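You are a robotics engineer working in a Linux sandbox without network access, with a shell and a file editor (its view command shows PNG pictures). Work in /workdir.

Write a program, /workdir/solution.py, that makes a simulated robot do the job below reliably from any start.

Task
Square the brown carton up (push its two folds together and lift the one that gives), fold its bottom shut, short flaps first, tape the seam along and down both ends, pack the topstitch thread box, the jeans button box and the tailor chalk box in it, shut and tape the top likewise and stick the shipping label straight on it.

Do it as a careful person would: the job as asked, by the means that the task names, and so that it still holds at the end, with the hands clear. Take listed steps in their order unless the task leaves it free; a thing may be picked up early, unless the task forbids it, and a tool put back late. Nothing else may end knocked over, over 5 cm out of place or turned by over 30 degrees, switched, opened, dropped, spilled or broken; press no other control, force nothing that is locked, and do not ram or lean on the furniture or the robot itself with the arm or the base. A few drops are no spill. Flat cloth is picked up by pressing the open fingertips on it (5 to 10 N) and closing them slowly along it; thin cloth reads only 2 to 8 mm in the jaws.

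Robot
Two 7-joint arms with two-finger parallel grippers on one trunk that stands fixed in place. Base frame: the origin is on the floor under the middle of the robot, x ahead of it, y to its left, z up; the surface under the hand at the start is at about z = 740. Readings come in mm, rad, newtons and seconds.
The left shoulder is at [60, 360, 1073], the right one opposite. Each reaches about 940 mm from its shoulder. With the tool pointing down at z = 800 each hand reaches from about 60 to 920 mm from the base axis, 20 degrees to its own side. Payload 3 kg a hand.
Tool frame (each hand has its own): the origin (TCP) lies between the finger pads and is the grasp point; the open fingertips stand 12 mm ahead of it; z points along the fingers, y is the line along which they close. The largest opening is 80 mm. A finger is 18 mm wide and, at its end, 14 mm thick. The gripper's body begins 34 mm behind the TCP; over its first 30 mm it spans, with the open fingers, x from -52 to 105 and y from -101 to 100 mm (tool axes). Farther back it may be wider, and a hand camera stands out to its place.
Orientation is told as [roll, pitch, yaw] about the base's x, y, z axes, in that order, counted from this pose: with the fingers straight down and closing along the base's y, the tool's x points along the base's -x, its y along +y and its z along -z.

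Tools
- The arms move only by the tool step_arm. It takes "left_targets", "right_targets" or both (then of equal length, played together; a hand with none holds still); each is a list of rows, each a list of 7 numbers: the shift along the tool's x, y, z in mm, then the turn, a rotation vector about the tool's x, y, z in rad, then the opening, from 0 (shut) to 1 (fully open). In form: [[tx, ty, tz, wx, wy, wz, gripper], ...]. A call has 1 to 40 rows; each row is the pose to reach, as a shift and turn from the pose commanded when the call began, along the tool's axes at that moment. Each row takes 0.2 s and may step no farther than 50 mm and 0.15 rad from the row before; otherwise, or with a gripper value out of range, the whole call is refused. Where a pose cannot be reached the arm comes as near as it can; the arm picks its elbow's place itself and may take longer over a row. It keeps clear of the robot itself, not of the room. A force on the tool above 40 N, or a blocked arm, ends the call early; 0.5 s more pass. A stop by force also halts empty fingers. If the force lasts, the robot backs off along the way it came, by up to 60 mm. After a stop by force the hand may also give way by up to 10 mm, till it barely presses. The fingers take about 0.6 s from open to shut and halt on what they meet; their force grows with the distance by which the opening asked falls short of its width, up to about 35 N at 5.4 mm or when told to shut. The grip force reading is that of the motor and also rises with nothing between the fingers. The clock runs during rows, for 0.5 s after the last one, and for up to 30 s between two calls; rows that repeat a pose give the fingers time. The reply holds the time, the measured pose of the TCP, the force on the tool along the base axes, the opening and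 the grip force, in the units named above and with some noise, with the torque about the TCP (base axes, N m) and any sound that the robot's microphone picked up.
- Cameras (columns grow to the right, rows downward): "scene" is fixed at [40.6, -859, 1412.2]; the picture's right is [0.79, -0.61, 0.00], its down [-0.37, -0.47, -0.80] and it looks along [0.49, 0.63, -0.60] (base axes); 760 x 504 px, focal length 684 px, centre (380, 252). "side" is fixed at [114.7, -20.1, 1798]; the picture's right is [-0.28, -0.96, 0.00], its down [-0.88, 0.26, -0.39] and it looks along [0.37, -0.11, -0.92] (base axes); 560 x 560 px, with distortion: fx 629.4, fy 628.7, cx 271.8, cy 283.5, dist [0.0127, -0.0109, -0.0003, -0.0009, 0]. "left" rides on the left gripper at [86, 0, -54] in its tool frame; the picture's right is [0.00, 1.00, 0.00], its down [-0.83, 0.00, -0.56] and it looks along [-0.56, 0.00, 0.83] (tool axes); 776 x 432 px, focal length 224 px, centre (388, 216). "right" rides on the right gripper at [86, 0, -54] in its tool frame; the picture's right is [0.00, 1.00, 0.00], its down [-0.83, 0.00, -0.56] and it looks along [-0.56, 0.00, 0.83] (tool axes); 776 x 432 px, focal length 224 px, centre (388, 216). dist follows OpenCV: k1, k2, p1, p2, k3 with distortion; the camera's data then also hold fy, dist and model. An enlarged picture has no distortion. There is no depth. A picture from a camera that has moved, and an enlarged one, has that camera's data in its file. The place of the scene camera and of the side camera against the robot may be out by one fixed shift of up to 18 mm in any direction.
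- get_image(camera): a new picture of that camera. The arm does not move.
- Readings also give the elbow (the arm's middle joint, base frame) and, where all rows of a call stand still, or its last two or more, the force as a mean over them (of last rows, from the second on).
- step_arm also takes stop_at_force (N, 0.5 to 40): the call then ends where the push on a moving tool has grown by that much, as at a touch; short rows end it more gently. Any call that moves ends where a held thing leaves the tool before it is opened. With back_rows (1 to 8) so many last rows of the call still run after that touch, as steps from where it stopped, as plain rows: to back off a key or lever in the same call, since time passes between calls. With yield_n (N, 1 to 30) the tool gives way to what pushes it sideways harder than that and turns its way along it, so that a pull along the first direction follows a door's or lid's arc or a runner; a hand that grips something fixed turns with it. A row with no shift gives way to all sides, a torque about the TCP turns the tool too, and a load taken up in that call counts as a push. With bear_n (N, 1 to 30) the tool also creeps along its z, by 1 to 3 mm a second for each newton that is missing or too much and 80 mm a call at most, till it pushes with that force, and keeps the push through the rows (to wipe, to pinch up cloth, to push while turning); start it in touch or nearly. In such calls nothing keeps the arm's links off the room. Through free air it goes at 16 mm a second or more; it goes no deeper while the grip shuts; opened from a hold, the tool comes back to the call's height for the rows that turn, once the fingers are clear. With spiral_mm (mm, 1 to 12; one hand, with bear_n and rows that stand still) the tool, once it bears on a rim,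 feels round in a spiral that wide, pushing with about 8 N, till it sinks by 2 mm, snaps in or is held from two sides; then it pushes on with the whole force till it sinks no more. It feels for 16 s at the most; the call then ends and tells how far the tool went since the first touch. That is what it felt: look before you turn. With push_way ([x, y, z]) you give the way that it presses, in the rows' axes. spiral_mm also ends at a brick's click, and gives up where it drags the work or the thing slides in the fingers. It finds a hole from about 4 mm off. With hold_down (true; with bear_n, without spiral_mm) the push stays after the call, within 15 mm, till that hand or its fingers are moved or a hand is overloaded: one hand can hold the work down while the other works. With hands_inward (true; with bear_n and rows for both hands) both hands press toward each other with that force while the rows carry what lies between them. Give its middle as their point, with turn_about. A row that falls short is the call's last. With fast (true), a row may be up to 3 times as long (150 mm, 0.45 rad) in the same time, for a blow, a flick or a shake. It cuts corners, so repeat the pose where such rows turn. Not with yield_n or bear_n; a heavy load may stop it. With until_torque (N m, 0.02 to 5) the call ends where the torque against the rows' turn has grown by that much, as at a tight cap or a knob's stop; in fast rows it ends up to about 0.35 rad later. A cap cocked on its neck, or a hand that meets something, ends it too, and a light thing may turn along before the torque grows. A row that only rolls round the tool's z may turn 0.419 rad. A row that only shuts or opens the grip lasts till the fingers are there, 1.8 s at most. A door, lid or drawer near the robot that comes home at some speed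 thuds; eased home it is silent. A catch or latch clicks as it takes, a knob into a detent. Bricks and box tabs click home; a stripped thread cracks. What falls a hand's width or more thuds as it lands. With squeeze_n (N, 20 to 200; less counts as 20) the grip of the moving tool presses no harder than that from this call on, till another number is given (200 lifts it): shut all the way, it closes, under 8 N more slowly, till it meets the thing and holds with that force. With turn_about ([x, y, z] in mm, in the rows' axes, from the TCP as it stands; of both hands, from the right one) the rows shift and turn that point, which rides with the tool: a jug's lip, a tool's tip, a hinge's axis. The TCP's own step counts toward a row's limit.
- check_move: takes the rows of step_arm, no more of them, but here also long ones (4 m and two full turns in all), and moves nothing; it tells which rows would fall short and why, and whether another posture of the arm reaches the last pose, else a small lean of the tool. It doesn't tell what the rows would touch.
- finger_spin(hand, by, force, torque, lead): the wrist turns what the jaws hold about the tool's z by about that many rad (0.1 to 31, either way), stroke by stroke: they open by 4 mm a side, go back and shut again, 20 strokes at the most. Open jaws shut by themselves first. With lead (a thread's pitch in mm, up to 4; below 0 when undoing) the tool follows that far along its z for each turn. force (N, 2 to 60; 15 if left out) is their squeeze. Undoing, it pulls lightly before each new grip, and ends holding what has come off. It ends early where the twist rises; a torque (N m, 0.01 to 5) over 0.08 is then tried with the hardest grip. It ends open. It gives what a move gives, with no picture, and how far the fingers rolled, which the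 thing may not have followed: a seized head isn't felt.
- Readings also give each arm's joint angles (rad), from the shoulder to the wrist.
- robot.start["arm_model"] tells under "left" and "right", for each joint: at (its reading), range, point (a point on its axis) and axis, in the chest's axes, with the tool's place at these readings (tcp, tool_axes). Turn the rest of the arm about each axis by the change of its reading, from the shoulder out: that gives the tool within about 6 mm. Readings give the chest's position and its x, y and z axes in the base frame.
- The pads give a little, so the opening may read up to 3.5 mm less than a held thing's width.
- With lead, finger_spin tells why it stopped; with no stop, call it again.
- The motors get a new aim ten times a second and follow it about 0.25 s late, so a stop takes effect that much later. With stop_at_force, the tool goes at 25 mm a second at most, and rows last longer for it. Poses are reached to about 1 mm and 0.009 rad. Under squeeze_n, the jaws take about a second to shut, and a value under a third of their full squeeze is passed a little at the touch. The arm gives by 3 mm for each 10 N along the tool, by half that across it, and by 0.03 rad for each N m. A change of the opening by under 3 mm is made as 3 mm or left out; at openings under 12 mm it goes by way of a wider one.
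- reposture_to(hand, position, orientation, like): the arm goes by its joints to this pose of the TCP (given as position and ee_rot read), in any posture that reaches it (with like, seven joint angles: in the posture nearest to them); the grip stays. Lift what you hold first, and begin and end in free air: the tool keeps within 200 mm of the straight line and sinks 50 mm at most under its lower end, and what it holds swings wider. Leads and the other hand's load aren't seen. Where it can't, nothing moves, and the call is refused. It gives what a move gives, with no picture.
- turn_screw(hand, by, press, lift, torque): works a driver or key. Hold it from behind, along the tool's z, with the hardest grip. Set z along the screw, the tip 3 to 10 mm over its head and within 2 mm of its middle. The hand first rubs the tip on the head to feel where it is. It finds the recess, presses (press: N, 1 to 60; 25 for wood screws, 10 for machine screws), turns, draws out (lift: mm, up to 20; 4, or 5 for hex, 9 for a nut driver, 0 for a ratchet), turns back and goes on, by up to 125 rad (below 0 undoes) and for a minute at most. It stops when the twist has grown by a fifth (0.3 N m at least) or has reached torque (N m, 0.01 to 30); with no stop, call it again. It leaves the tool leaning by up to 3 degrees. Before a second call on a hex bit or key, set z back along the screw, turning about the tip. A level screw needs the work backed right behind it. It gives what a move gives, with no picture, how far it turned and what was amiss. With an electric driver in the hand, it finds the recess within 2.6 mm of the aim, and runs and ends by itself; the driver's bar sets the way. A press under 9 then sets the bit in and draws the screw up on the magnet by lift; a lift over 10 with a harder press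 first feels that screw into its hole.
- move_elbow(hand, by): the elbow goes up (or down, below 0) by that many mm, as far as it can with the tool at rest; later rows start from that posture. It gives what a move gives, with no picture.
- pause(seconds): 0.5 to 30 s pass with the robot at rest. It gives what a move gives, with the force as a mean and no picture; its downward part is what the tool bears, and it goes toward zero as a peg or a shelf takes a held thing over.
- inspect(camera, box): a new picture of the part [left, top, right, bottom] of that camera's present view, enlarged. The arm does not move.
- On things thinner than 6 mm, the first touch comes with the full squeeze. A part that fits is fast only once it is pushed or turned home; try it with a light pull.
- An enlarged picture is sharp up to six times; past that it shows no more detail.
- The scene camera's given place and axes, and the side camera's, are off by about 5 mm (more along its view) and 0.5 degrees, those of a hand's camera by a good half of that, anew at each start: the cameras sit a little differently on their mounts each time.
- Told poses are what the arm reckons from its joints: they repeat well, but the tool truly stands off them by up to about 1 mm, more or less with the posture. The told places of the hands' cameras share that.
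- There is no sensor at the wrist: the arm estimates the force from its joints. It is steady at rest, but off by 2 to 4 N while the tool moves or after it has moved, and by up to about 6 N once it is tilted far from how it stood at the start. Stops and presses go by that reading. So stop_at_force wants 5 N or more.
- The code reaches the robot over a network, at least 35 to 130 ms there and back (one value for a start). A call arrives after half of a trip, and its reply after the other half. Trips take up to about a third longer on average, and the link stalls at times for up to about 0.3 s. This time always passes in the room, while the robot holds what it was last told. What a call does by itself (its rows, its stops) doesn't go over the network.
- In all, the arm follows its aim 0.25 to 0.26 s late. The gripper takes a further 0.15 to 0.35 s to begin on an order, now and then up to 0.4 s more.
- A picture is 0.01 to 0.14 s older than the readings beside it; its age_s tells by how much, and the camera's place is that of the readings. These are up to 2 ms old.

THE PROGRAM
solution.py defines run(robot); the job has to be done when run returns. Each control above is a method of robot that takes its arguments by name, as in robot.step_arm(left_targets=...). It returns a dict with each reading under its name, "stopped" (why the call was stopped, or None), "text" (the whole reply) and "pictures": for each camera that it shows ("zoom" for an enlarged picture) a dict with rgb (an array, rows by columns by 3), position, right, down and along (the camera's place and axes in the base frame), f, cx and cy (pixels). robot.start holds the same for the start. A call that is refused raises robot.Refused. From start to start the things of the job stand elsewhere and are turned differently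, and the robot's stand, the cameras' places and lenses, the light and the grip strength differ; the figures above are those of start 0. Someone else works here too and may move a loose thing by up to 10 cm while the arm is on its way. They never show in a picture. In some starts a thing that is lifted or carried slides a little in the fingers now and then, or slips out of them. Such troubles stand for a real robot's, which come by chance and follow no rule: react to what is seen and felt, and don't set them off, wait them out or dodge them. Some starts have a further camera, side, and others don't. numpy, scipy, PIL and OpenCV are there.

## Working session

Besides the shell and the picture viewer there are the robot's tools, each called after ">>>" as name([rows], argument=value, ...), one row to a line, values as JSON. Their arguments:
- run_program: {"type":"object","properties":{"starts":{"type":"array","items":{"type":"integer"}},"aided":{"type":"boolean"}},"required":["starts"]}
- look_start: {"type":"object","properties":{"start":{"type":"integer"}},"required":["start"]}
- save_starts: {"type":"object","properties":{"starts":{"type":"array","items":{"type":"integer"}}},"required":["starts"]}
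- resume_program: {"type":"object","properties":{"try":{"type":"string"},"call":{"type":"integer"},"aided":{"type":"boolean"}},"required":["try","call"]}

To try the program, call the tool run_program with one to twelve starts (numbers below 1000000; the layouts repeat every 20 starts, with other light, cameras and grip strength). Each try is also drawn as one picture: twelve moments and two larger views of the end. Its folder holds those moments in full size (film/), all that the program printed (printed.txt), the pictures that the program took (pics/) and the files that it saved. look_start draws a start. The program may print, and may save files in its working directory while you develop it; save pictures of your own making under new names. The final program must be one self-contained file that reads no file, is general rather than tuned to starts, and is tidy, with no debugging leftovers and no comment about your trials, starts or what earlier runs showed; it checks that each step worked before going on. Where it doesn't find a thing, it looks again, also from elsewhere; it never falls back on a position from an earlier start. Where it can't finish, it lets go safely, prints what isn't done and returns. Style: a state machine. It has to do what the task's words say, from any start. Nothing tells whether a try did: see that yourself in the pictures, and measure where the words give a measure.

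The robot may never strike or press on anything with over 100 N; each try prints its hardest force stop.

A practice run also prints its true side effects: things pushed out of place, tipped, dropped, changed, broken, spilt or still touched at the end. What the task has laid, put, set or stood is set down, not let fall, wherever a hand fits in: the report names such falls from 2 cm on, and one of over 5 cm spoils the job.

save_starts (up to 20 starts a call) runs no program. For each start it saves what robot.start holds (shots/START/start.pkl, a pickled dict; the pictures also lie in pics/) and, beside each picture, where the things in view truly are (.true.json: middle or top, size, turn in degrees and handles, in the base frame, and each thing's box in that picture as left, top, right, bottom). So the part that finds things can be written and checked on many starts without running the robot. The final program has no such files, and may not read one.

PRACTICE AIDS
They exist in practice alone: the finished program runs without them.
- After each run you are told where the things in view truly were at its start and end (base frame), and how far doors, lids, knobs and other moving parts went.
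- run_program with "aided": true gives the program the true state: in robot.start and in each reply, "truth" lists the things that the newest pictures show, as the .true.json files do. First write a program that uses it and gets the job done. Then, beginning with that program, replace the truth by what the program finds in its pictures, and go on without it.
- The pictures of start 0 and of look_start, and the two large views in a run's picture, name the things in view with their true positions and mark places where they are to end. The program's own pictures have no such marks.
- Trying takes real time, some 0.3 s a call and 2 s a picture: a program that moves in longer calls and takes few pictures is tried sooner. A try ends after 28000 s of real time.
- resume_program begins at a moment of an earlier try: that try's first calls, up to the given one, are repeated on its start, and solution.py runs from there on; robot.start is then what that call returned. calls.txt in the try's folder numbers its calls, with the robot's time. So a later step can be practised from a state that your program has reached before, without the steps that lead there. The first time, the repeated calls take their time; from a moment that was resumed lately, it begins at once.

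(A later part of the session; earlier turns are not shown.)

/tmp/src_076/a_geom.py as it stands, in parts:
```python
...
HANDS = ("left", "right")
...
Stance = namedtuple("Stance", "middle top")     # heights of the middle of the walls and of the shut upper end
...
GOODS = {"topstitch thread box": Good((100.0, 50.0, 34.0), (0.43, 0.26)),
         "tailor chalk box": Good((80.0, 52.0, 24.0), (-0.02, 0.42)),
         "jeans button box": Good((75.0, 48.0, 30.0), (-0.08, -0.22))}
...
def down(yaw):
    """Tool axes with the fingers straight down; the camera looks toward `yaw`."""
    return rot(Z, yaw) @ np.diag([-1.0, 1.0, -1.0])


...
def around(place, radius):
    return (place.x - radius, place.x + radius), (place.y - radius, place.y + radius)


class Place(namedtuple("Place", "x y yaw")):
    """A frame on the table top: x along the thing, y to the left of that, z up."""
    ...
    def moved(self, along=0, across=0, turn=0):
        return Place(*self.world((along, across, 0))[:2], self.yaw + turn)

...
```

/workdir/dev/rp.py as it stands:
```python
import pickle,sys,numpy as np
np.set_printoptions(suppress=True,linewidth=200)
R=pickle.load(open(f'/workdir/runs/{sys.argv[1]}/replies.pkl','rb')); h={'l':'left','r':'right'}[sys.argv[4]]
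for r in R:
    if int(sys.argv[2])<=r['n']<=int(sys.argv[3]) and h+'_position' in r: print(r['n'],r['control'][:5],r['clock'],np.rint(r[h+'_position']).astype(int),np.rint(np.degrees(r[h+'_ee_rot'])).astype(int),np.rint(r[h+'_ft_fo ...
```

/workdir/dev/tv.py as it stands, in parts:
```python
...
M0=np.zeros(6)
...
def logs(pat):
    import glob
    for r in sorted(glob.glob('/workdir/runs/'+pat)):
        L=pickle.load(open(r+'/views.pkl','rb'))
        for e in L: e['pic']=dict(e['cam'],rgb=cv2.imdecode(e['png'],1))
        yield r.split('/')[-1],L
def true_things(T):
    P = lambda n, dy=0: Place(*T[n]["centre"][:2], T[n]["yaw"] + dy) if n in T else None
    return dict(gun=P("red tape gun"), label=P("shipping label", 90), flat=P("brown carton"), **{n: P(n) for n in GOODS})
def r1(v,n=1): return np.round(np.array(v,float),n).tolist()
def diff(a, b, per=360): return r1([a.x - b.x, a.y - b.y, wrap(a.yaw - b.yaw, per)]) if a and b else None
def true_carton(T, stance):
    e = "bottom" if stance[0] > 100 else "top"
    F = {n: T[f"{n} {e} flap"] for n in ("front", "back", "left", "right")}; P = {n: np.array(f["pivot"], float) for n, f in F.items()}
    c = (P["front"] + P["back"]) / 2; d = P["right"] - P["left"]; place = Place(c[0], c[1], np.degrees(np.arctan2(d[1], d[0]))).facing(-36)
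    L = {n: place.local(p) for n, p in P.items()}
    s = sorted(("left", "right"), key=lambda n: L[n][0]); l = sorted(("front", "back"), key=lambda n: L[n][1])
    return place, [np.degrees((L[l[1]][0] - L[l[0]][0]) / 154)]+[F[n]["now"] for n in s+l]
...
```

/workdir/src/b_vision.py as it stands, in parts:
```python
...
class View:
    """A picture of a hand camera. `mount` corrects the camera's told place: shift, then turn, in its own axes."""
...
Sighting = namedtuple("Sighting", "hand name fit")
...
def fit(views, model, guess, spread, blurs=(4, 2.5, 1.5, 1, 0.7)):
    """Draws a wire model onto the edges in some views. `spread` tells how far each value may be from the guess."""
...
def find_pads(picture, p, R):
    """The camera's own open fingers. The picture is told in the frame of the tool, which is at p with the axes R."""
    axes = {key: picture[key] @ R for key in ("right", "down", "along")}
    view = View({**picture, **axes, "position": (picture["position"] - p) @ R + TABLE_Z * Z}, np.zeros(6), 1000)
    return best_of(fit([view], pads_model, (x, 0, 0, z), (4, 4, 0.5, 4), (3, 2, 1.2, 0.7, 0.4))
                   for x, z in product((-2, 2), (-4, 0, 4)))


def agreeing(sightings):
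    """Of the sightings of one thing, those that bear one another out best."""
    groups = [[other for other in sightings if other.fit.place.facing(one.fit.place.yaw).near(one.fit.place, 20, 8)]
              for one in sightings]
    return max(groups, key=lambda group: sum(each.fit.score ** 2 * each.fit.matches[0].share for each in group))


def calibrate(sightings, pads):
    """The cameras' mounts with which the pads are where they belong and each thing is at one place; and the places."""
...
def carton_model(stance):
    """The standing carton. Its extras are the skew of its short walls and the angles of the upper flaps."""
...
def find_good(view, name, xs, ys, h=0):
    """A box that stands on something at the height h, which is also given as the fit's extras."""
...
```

```bash
cd /workdir; cat > dev/t47.py <<'EOF'
# replay survey + calibration offline; then carton error on the later views, with old and new mounts
exec(open('/workdir/dev/tv.py').read())
from multiprocessing import Pool
import glob
ST=[(250,920),(250,330),(260,830),(230,600),(330,700),(330,450)]
F={"gun": find_gun, "label": find_label, "flat": find_flat, **{name: lambda view, xs, ys, name=name: find_good(view, name, xs, ys) for name in GOODS}}
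def job(r):
    for r,L in logs(r):
        A=[e for e in L if e['state']=='survey' and e['table'] and (round(e['pic']['f'])!=224 or e['hand']=='left')]
        T=true_things(A[-1]['truth']); tab=Place(*A[0]['table']); S=[]
        for e,pt in zip(A[:4],ST):
            v=View(e['pic'],M0,80); xs,ys=around(tab.moved(*pt),330); xs=(tab.x-60,xs[1]); ys=(max(ys[0],tab.y-30),min(ys[1],tab.y+1230))
            S+=[Sighting(e['hand'],n,g) for n,f in F.items() if (g:=f(v,xs,ys))]
        S=sum((agreeing([s for s in S if s.name==n]) for n in F),[])
        st=pickle.load(open('/workdir/shots/%s/start.pkl'%r.split('start')[1],'rb'))
        pads={h:find_pads(st['pictures'][h],np.array(st[h+'_position']),Rotation.from_euler('xyz',st[h+'_ee_rot']).as_matrix()@down(0)) for h in HANDS}
        M,P=calibrate(S,pads)
        err=np.abs([diff(P[n],T[n],180 if n in GOODS else 360) for n in F if T[n]]).max(0)
        out='%s n%d pads %s err %s'%(r,len(S),[round(p.score,2) for p in pads.values()],err)
        prs=[(a,b) for a,b in zip(L,L[1:]) if a['hand']=='left' and b['hand']=='right' and b['n']==a['n']+1 and a['state'] in('short_flaps','flare')]
        for a,b in (prs[0],prs[-1]):
            stn=Stance(*b['stance']); t,ex=true_carton(b['truth'],stn); out+=' |'
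            for mo in ({h:e['mount'] for h,e in zip(HANDS,(a,b))},M):
                vs=[View(e['pic'],mo[e['hand']],80) for e in (a,b)]
                f=fit(vs,carton_model(stn),(*t,*ex),(8,8,4,3,6,6,6,6),(4,2.5,1.5,1.2)); out+=' %s'%r1(diff(f.place,t)[:2])+'%.2f'%f.score
        return out
rs=[p.split('/')[-1] for pat in sys.argv[1:] for p in sorted(glob.glob('/workdir/runs/'+pat))]
with Pool(2) as P: print('\n'.join(map(str,P.map(job,rs))))
EOF
time python3 dev/t47.py '080*'
```

```text
080_start59 n14 pads [0.99, 0.99] err [1.2 0.8 0.5] | [0.5, 0.4]0.69 [0.7, -0.1]0.67 | [0.8, 0.4]0.75 [1.1, -0.1]0.81
080_start60 n14 pads [0.99, 1.0] err [1.4 2.6 0.3] | [-0.4, -1.7]0.71 [-0.1, -1.8]0.71 | [0.9, -2.0]0.74 [0.9, -2.1]0.80
080_start61 n15 pads [0.99, 0.99] err [1.  0.8 0.6] | [-0.0, 0.5]0.64 [-0.1, 0.6]0.67 | [1.3, 1.3]0.77 [0.6, 1.1]0.82
080_start62 n15 pads [0.99, 1.0] err [1.7 1.1 0.6] | [0.7, -0.4]0.69 [0.5, -1.0]0.70 | [0.6, -0.6]0.78 [0.5, -1.1]0.76
080_start63 n15 pads [0.99, 1.0] err [2.6 1.6 0.5] | [1.3, 0.6]0.70 [1.3, 0.3]0.71 | [1.7, 0.4]0.72 [1.6, 0.4]0.71
080_start64 n14 pads [0.98, 0.99] err [2.1 2.6 0.3] | [2.8, -2.0]0.70 [1.4, -1.2]0.70 | [3.8, -0.9]0.75 [1.0, -1.1]0.69
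080_start67 n13 pads [0.99, 0.99] err [0.6 1.  0.3] | [-0.1, -1.0]0.67 [-0.3, -0.7]0.66 | [0.7, -0.1]0.80 [0.6, 0.4]0.77
080_start68 n14 pads [0.99, 1.0] err [2.5 2.7 0.7] | [-0.8, -0.7]0.75 [-0.8, -0.4]0.76 | [0.1, -0.6]0.75 [-0.1, -0.4]0.80
080_start69 n15 pads [0.99, 0.99] err [1.9 0.8 1.6] | [-0.4, -0.8]0.67 [-0.6, -0.2]0.69 | [1.2, -0.7]0.74 [0.7, -0.4]0.78
080_start74 n14 pads [1.0, 0.99] err [3.7 1.6 0.8] | [0.4, -0.4]0.71 [-0.2, -1.8]0.66 | [1.3, -0.2]0.78 [1.4, -1.6]0.76
080_start75 n15 pads [0.73, 1.0] err [1.9 0.7 0.6] | [-1.3, 0.1]0.67 [-1.3, 0.3]0.66 | [0.3, -0.2]0.76 [0.3, 0.0]0.77
080_start77 n14 pads [0.99, 1.0] err [2.2 0.6 0.6] | [1.9, -0.4]0.74 [1.6, -0.3]0.74 | [1.8, -0.2]0.82 [1.5, -0.3]0.83
real	1m53.521s
user	3m43.617s
sys	0m1.191s
```

```bash
cd /workdir; python3 dev/rp.py 080_start59 146 177 r q; grep -n "" runs/080_start59/calls.txt | sed -n 165,176p | cut -c1-100; ls runs/080_start59/film; python3 - <<'EOF'
import pickle
S=pickle.load(open('/workdir/runs/080_start59/snap.pkl','rb'))
print(S[180][:900])
EOF
```

```text
148 repos 304.9 [ 415 -402 1195] [  0 -15  60] [0 1 3] 80.2 [-0.3 -0.7  0.   2.4  0.3  1.4 -1.4]
149 repos 307.0 [ 504 -468 1040] [0 0 5] [-1  0 -1] 80.2 [-0.3 -0.2  0.   2.4  0.   1.  -0.3]
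151 step_ 309.0 [ 504 -469 1080] [0 0 5] [1 2 0] 80.2 [-0.3 -0.3  0.   2.4  0.   1.1 -0.3]
152 repos 311.9 [ 637 -388 1040] [  0   0 -74] [ 0 -1  0] 80.2 [ 0.   0.1 -0.1  2.   0.   1.   1.2]
154 step_ 314.0 [ 638 -388 1081] [  0   0 -74] [ 0 -1  0] 80.2 [ 0.   0.1 -0.1  1.9  0.   1.1  1.2]
155 repos 318.2 [ 411 -403 1195] [  0 -15  60] [ 1  0 -2] 80.2 [-0.2 -0.7 -0.   2.4  0.3  1.3 -1.3]
156 repos 320.9 [ 412 -403 1195] [  0 -15  60] [2 0 2] 80.2 [-0.2 -0.7 -0.   2.4  0.3  1.4 -1.3]
159 repos 327.2 [ 411 -403 1195] [  0 -15  60] [-1  0  2] 80.2 [-0.2 -0.7 -0.   2.4  0.3  1.4 -1.3]
160 repos 328.5 [ 410 -368 1039] [  0 -10  63] [ 1 -2  2] 80.2 [-0.1 -0.6  0.   2.8  0.2  1.  -1.3]
161 step_ 329.8 [ 410 -369  974] [  0 -10  63] [ 0 -1  1] 80.2 [-0.1 -0.5  0.   2.9  0.3  0.7 -1.4]
162 step_ 333.0 [ 410 -369  909] [  0 -10  63] [ 0  1 -1] 80.2 [-0.1 -0.3  0.   2.9  0.4  0.5 -1.4]
163 step_ 334.4 [ 416 -356  910] [  0 -10  63] [-1 -1  2] 80.2 [-0.  -0.3  0.   2.9  0.4  0.5 -1.4]
164 step_ 338.5 [ 349 -253  908] [  0 -10  63] [1 0 1] 80.2 [-0.1 -0.5  0.6  3.   0.8  0.6 -1.3]
165 step_ 340.9 [ 338 -275 1019] [  0 -10  63] [0 0 0] 80.2 [-0.4 -1.   0.6  2.9  0.7  1.2 -1.4]
166 step_ 341.8 [ 337 -275 1018] [  0 -10  63] [ 0 -1 -2] 80.2 [-0.4 -1.   0.6  2.9  0.8  1.2 -1.4]
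167 repos 344.7 [ 337 -275 1018] [  0 -10  63] [-1  0  0] 80.2 [-0.4 -1.   0.6  2.9  0.8  1.2 -1.4]
168 step_ 345.7 [ 337 -275 1080] [  0 -10  62] [ 0 -1  0] 80.2 [-0.4 -1.1  0.5  2.8  0.6  1.3 -1.4]
169 repos 347.6 [ 422 -550 1121] [0 2 0] [ 1 -1  0] 80.2 [-0.5 -0.4 -0.   2.4 -0.   1.2 -0.5]
170 repos 350.9 [ 634 -302 1040] [  0   1 -75] [-1 -1  1] 80.2 [ 0.1  0.1 -0.   2.   0.   1.   1.4]
171 step_ 353.1 [ 634 -303  810] [  0   1 -74] [1 2 2] 44.1 [ 0.1  0.5 -0.   2.1  0.   0.5  1.4]
172 step_ 355.6 [ 637 -302  763] [  1   1 -75] [-2 -1  0] 44.1 [ 0.1  0.6 -0.   2.1  0.   0.4  1.4]
173 step_ 357.0 [ 636 -302  764] [  1   0 -75] [-1 -1 -1] 22.0 [ 0.1  0.6 -0.   2.1  0.   0.4  1.4]
174 pause 358.1 [ 636 -302  764] [  1   0 -75] [-1 -1 -1] 22.0 [ 0.1  0.6 -0.   2.1  0.   0.4  1.4]
175 step_ 363.1 [ 678 -463  997] [  0 -30 -75] [ 0  1 -4] 22.0 [ 0.3  0.3 -0.4  2.  -0.6  0.8  1.6]
176 step_ 369.5 [ 581 -606 1051] [-2 12 68] [ 1 -1 -4] 22.0 [-0.   0.1 -0.3  2.  -0.2  1.  -1.5]
177 step_ 371.3 [ 558 -640 1054] [ -2  24 103] [ 3  2 -1] 0.0 [-0.1 -0.  -0.4  2.2 -0.5  0.7 -1.9]
165:165 340.9 s step_arm
166:166 341.8 s step_arm
167:167 344.7 s reposture_to
168:168 345.7 s step_arm
169:169 347.6 s reposture_to
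170:170 350.9 s reposture_to
171:171 353.1 s step_arm
172:172 355.6 s step_arm
173:173 357.0 s step_arm
174:174 358.1 s pause
175:175 363.1 s step_arm
176:176 369.5 s step_arm
00_0s.png
01_43s.png
02_93s.png
03_145s.png
04_214s.png
05_293s.png
06_433s.png
07_602s.png
08_746s.png
09_865s.png
10_1021s.png
11_1096s.png
('tape',{'table':Place(288.0,-880.0,0.0),'gun_home':Place(545.6680775069316,-648.8530929495479,25.787758551299163),'gun_park':Place(498.0,-775.0,5.0),'squaring_place':Place(422.01004155506456,-280.70803688511035,-88.6925381793908),'work_place':Place(490.0,-270.0,18.0),'things':{'leaflet':Place(720.0,-218.0,10.0),'label':Place(620.8489217690175,108.6279173221429,-3.5757962585148064),'topstitch thread box':Place(506.5554178670722,95.51100378469083,133.1338688422861),'tailor chalk box':Place(381.15299925293453,48.648636964571935,167.0602953581464),'jeans button box':Place(508.12391940076077,-16.908252962801114,13.315755626903787),'gun':Place(650.3116451418475,-430.5827772965614,-74.84335778080722)},'held':{},'astray':set(['gun']),'stance':Stance(126.0,179.0),'flap_angles':np.array([[95.80986000184748, 94.88062233984567], [51.395302954831436, 50.588478628245994]]),'tape_laid':False,'packed':
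```

```bash
cd /workdir; cat dev/col.py | head -60; python3 -c "
import cv2,numpy as np
a=[cv2.resize(cv2.imread('/workdir/runs/080_start59/fail%d.png'%i),(760,504)) for i in (1,2)]
cv2.imwrite('/workdir/v/a.png',np.hstack(a))"
```

```text
exec(open('/workdir/dev/lib0.py').read())
st=pickle.load(open('/workdir/shots/7/start.pkl','rb')); K={h:Kin(st,h) for h in ('left','right')}
def caps(k,q,gun=False):
    p,R,A,P=k.fk(q); S=P[1]; E=P[3]; W=P[5]; sg=np.sign(k.ax[0][2])
    up=A[2]*sg; fa=A[4]*sg; j6=-A[5]; x,y,z=R.T
    return {'col':(S-Z*333,S,62),'sh':(S-A[1]*72,S+A[1]*72,58),'up':(S,S+up*230,60),'up2':(S+up*230,E,60),'el':(E-A[3]*55,E+A[3]*55,57),
      'fa':(W-fa*290,W-fa*190,57),'fa2':(W-fa*190+j6*30,W+j6*88,43),'wr':(W,W+j6*80,50),'j7':(p-z*245,p-z*140,48),
      'bulge':(p-z*132,p-z*132+(y-x)*0.707*62,26),'hand':(p-z*62-y*75,p-z*62+y*75,29),'hand2':(p-z*90-y*70,p-z*90+y*70,26),'cam':(p-z*67-x*32,p-z*67+x*92,24),'fing':(p-y*45,p+y*45,13),
      **({'handle':(p+x*92,p-x*20,16),'roll':(p-x*82+y*26,p-x*82+y*26,58),'nose':(p-x*82,p-x*187-y*33,26)} if gun else {})}
def sd(a,b):
    t=np.linspace(0,1,9)[:,None]; A=a[0]+t*(a[1]-a[0]); d=b[1]-b[0]; u=np.clip((A-b[0])@d/(d@d+1e-9),0,1)[:,None]
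    return np.linalg.norm(A-b[0]-u*d,axis=1).min()-a[2]-b[2]
def clear(c1,c2): return min((round(sd(a,b)),n,m) for n,a in c1.items() for m,b in c2.items())
def own(c): return clear({n:c[n] for n in c if n in('hand','hand2','cam','handle','j7','wr','bulge')},{n:c[n] for n in('col','sh','up')})
def low(c): return min((round(min(a[0][2],a[1][2])-a[2]),n) for n,a in c.items() if n not in('col','fing'))
def r1(q): return np.round(q,2).tolist()
```

View /workdir/v/a.png

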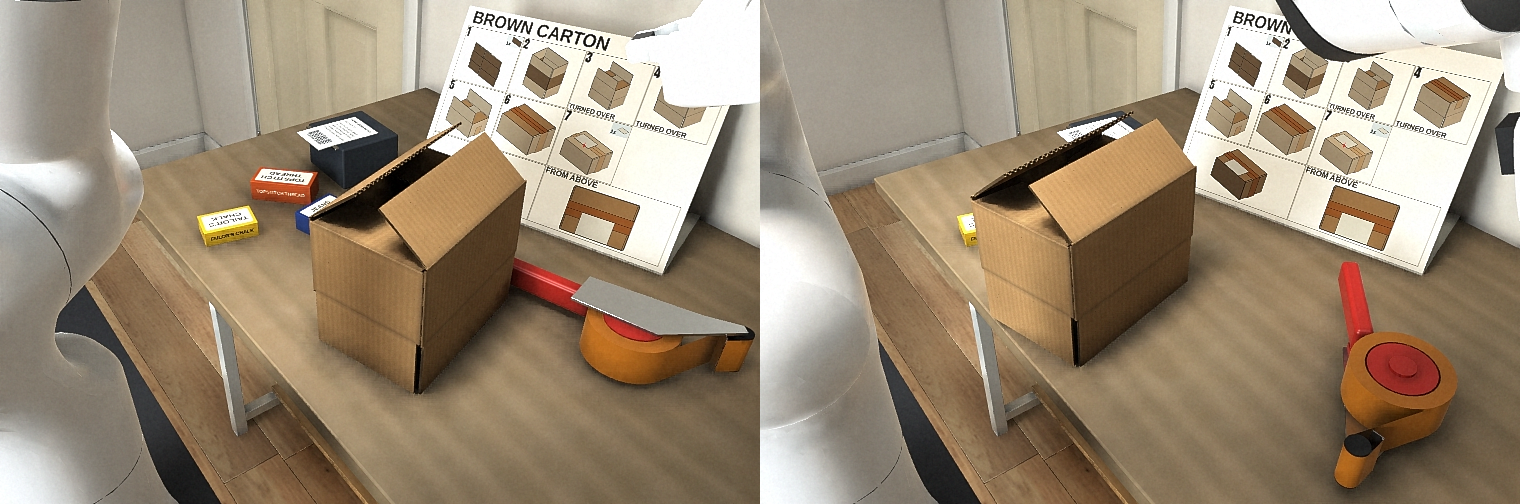

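```bash
cd /workdir && ls && wc -l src/* && cat src/a_geom.py src/c_arms.py
```

```text
__pycache__
data
dev
pics
runs
shots
solution.py
src
start0
v
   129 src/a_geom.py
   532 src/b_vision.py
   194 src/c_arms.py
   291 src/d_paths.py
   873 src/e_job.py
   136 src/z_dev.py
  2155 total
"""Sets up, packs, tapes and labels a carton with two arms.

Lengths are in mm and angles in degrees. Heights called h are counted from the table top.
"""
from collections import namedtuple
from itertools import product

import cv2
import numpy as np
from scipy.optimize import least_squares
from scipy.spatial.transform import Rotation

X, Y, Z = np.eye(3)
HANDS = ("left", "right")
SIDE = {"left": 1, "right": -1}

TABLE_Z, TABLE_DEPTH, TABLE_WIDTH = 740.0, 700.0, 1200.0
LENGTH, WIDTH, FLAP = 223.0, 154.0, 76.0    # the carton, between the middles of its walls
LONG_HINGE, SHORT_HINGE = 51.0, 47.0        # from half the height of the walls
LABEL_SIZE, FEEDER_HEIGHT, TAPE_WIDTH = (114.0, 76.0), 75.0, 48.0

Stance = namedtuple("Stance", "middle top")     # heights of the middle of the walls and of the shut upper end
BOTTOM_UP, UPRIGHT = Stance(126.0, 179.0), Stance(51.0, 104.0)

# Colours are told as log(red / green), log(green / blue). A box's tint is that of its rim, less that of pale things.
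PALE = (0.12, 0.17)
Good = namedtuple("Good", "size tint")
GOODS = {"topstitch thread box": Good((100.0, 50.0, 34.0), (0.43, 0.26)),
         "tailor chalk box": Good((80.0, 52.0, 24.0), (-0.02, 0.42)),
         "jeans button box": Good((75.0, 48.0, 30.0), (-0.08, -0.22))}


class Setback(Exception):
    """A step did not work."""


class Refusal(Setback):
    """The robot did not take a call, and nothing moved."""


# ---------------------------------------------------------------- geometry

def vec(*values):
    return np.array(values, float)


def norm(v):
    return np.linalg.norm(v, axis=-1)


def unit(v):
    v = np.asarray(v, float)
    return v / norm(v)[..., None]


def sin(angle):
    return np.sin(np.radians(angle))


def cos(angle):
    return np.cos(np.radians(angle))


def wrap(angle, period=360, about=0):
    """The angle, changed by whole periods so as to lie nearest to `about`."""
    return about + (angle - about + period / 2) % period - period / 2


def rot(axis, angle):
    return Rotation.from_rotvec(unit(axis) * np.radians(angle)).as_matrix()


def rotvec(R):
    return Rotation.from_matrix(R).as_rotvec()


def down(yaw):
    """Tool axes with the fingers straight down; the camera looks toward `yaw`."""
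    return rot(Z, yaw) @ np.diag([-1.0, 1.0, -1.0])


def frame(fingers, closing):
    """Tool axes from the way the fingers point and the line along which they close."""
    z = unit(fingers)
    y = unit(closing - z * (closing @ z))
    return np.column_stack([np.cross(y, z), y, z])


def grid(*axes):
    return np.stack(np.meshgrid(*axes, indexing="ij"), -1).reshape(-1, len(axes))


def span(low, high, step):
    return np.linspace(low, high, int(np.ceil(abs(high - low) / step)) + 1)


def around(place, radius):
    return (place.x - radius, place.x + radius), (place.y - radius, place.y + radius)


class Place(namedtuple("Place", "x y yaw")):
    """A frame on the table top: x along the thing, y to the left of that, z up."""

    @property
    def axes(self):
        c, s = cos(self.yaw), sin(self.yaw)
        return np.array([[c, -s, 0], [s, c, 0], [0, 0, 1]])

    def world(self, points):
        return np.asarray(points, float) @ self.axes.T + (self.x, self.y, TABLE_Z)

    def local(self, points):
        return (np.asarray(points, float) - (self.x, self.y, TABLE_Z)) @ self.axes

    def moved(self, along=0, across=0, turn=0):
        return Place(*self.world((along, across, 0))[:2], self.yaw + turn)

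    def facing(self, yaw, period=180):
        """The same place of a symmetric thing, told with the yaw nearest to this one."""
        return Place(self.x, self.y, wrap(self.yaw, period, yaw))

    def toward(self, other, part):
        return Place(*(np.add(self, part * np.subtract(other, self))))

    def distance(self, other):
        return np.hypot(self.x - other.x, self.y - other.y)

    def near(self, other, distance, angle):
        return self.distance(other) < distance and abs(wrap(self.yaw - other.yaw)) < angle


# ---------------------------------------------------------------- arms and cameras

Pose = namedtuple("Pose", "p R opening", defaults=(None, None, None))   # what is None stays as it is
HIGH = TABLE_Z + 340                                                    # a tool up here passes over everything
TWIST = 145                                                             # how far a wrist is turned to either side


def at(place, pose):
    """A pose, taken from the frame of a place into the base frame."""
    p, R, opening = pose
    return Pose(None if p is None else place.world(p), None if R is None else place.axes @ R, opening)


def placed(ways, place):
    """Waypoints, each {hand: pose}, taken from the frame of a place into the base frame."""
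    return [{hand: at(place, pose) for hand, pose in way.items()} for way in ways]


def only(hand, *poses):
    return [{hand: pose} for pose in poses]


def shifted(pose, shift):
    return pose._replace(p=pose.p + shift)


def heading(hand, p):
    """The direction from a hand's shoulder to a point."""
    return np.degrees(np.arctan2(p[1] - 360 * SIDE[hand], p[0] - 60))


def unwound(hand, place):
    """The place, told with the yaw at which a hand over it is least twisted; and that twist."""
    untwisted = heading(hand, place) - 43 * SIDE[hand]
    place = place.facing(untwisted, 360)
    return place, place.yaw - untwisted


def upright_posture(hand, pose):
    """Joint angles, in rad, with the elbow up and the wrist unwound, for a tool that points about down."""
    way = heading(hand, pose.p)
    roll = wrap(np.degrees(np.arctan2(-pose.R[0, 1], pose.R[1, 1])) - way, 360, -43 * SIDE[hand])
    return [np.radians(-SIDE[hand] * way), 0.1, 0, 2.1, 0, 1.0, np.radians(SIDE[hand] * roll)]


def look_pose(target, azimuth, elevation, distance):
    """The tool's pose from which its camera has the target in the middle of the part that the fingers leave free."""
    R = rot(Z, azimuth) @ rot(Y, elevation - 70) @ down(0)
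    way = rot(Z, azimuth) @ vec(cos(elevation), 0, -sin(elevation))
    return Pose(target - distance * way - R @ vec(86, 0, -54), R, 80)


class Arms:
    """Moves the tools through waypoints in the base frame and keeps track of the commanded poses."""

    def __init__(self, robot):
        self.robot, self.reply, self.heard, self.moves = robot, robot.start, "", 0
        self.aim = {hand: Pose(*self.pose(hand)[:2], self.width(hand)) for hand in HANDS}

    def call(self, control, **arguments):
        try:
            reply = getattr(self.robot, control)(**arguments)
        except self.robot.Refused as refusal:
            raise Refusal(f"{control} was refused: {refusal}") from None
        if "left_position" in reply:
            self.reply = reply
        self.moves += control in ("step_arm", "reposture_to")
        self.heard += " ".join(line for line in reply["text"].splitlines() if "heard" in line)
        return reply

    def pose(self, hand):
        R = Rotation.from_euler("xyz", self.reply[hand + "_ee_rot"]).as_matrix() @ down(0)
        return Pose(np.array(self.reply[hand + "_position"]), R)

    def width(self, hand):
        return self.reply[hand + "_grip_width"]

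    def force(self, hand):
        return np.array(self.reply[hand + "_ft_force"])

    def sync(self, *hands):
        for hand in hands:
            self.aim[hand] = Pose(*self.pose(hand)[:2], self.aim[hand].opening)

    def pause(self, seconds=0.6):
        self.call("pause", seconds=seconds)

    def steps(self, ways, speed, spin):
        """The waypoints, split into steps of one row each."""
        now = {hand: self.aim[hand] for hand in HANDS if any(hand in way for way in ways)}
        for way in ways:
            goal = {hand: Pose(*(old if new is None else new for old, new in zip(now[hand], way.get(hand, Pose()))))
                    for hand in now}
            shifts = {hand: goal[hand].p - now[hand].p for hand in now}
            turns = {hand: rotvec(now[hand].R.T @ goal[hand].R) for hand in now}
            seconds = max(max(norm(shifts[hand]) / speed, np.degrees(norm(turns[hand])) / spin) for hand in now)
            count = max(1, int(np.ceil(seconds / 0.2 - 1e-6)))
            for part in np.arange(1, count + 1) / count:
                yield {hand: Pose(now[hand].p + part * shifts[hand],
                                  now[hand].R @ Rotation.from_rotvec(part * turns[hand]).as_matrix(),
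                                  goal[hand].opening) for hand in now}
            now = goal

    def row(self, hand, pose):
        p, R, _ = self.aim[hand]
        return [float(v) for v in (*(R.T @ (pose.p - p)), *rotvec(R.T @ pose.R), np.clip(pose.opening / 80, 0, 1))]

    def move(self, ways, speed=200, spin=35, **options):
        """Runs through the waypoints at mm and degrees a second. Tells whether a touch that was asked for ended it."""
        steps = list(self.steps(ways, speed, spin))
        while steps:
            rows = {hand: [self.row(hand, step[hand]) for step in steps[:40]] for hand in steps[0]}
            wide = [i for each in rows.values() for i, row in enumerate(each) if norm(row[3:6]) > 2.6]
            count = min(wide + [len(steps), 40])
            reply = self.call("step_arm", **{hand + "_targets": rows[hand][:count] for hand in rows}, **options)
            self.aim.update(steps[count - 1])
            steps = steps[count:]
            if reply["stopped"] and "as much as was asked" in reply["text"]:
                self.sync(*rows)
                return True
            if reply["stopped"] or "out of reach" in reply["text"]:
                self.sync(*HANDS)
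                if "left the tool" in reply["text"]:
                    raise Setback("what the hand held slipped out")
                raise Setback("the arm was stopped" if reply["stopped"] else "a pose was out of reach")
            if "bear_n" in options:
                self.sync(*rows)
        return False

    def go(self, hand, *poses, **options):
        return self.move(only(hand, *poses), **options)

    def by(self, hand, shift, **options):
        return self.go(hand, shifted(self.aim[hand], shift), **options)

    def grip(self, hand, opening, **options):
        """Sets the fingers and gives the width at which they end."""
        self.go(hand, Pose(opening=opening), Pose(), **options)
        self.pause()
        return self.width(hand)

    def rise(self, *hands):
        low = {hand: Pose(vec(*self.aim[hand].p[:2], HIGH)) for hand in hands if self.aim[hand].p[2] < HIGH - 10}
        if low:
            self.move([low])

    def travel(self, hand, pose, posture=None):
        """Goes up, and then by the joints to a pose in free air, with the arm in a known posture."""
        p, R, opening = self.aim[hand]
        if norm(p - pose.p) < 3 and norm(rotvec(R.T @ pose.R)) < 0.02 and pose.opening == opening and not posture:
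            return
        self.rise(hand)
        if pose.opening is not None and pose.opening != self.aim[hand].opening:
            self.go(hand, Pose(opening=pose.opening))
        try:
            self.reposture(hand, pose, posture)
        except Refusal:
            self.reposture(hand, Pose(vec(480, 300 * SIDE[hand] - 100, HIGH + 40), down(0)))
            self.reposture(hand, pose, posture)

    def reposture(self, hand, pose, posture=None):
        reply = self.call("reposture_to", hand=hand, position=pose.p.tolist(),
                          orientation=Rotation.from_matrix(pose.R @ down(0)).as_euler("xyz").tolist(),
                          like=[float(q) for q in posture or upright_posture(hand, pose)])
        self.sync(hand)
        if reply["stopped"] or norm(self.aim[hand].p - pose.p) > 15:
            self.sync(*HANDS)
            raise Setback("the arm did not get there")


class Cameras:
    """The two hand cameras."""

    def __init__(self, arms):
        self.arms = arms
        self.mounts = {hand: np.zeros(6) for hand in HANDS}
        self.first = {hand: (arms.robot.start["pictures"][hand], arms.pose(hand)) for hand in HANDS}

    def view(self, hand, points=None):
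        """A new picture; enlarged, if points are given, to the part that holds them."""
        if points is None:
            picture = self.arms.call("get_image", camera=hand)["pictures"][hand]
        else:
            picture = self.arms.call("inspect", camera=hand, box=self.box(hand, points))["pictures"]["zoom"]
        return View(picture, self.mounts[hand], self.arms.width(hand))

    def box(self, hand, points):
        (picture, then), now = self.first[hand], self.arms.pose(hand)
        pixels = View(picture, self.mounts[hand]).project((points - now.p) @ now.R @ then.R.T + then.p)
        size = np.array(picture["rgb"].shape[1::-1])
        low = np.clip(pixels.min(0), 0, size - 60)
        return [int(v) for v in (*low, *np.clip(pixels.max(0), low + 60, size))]
```

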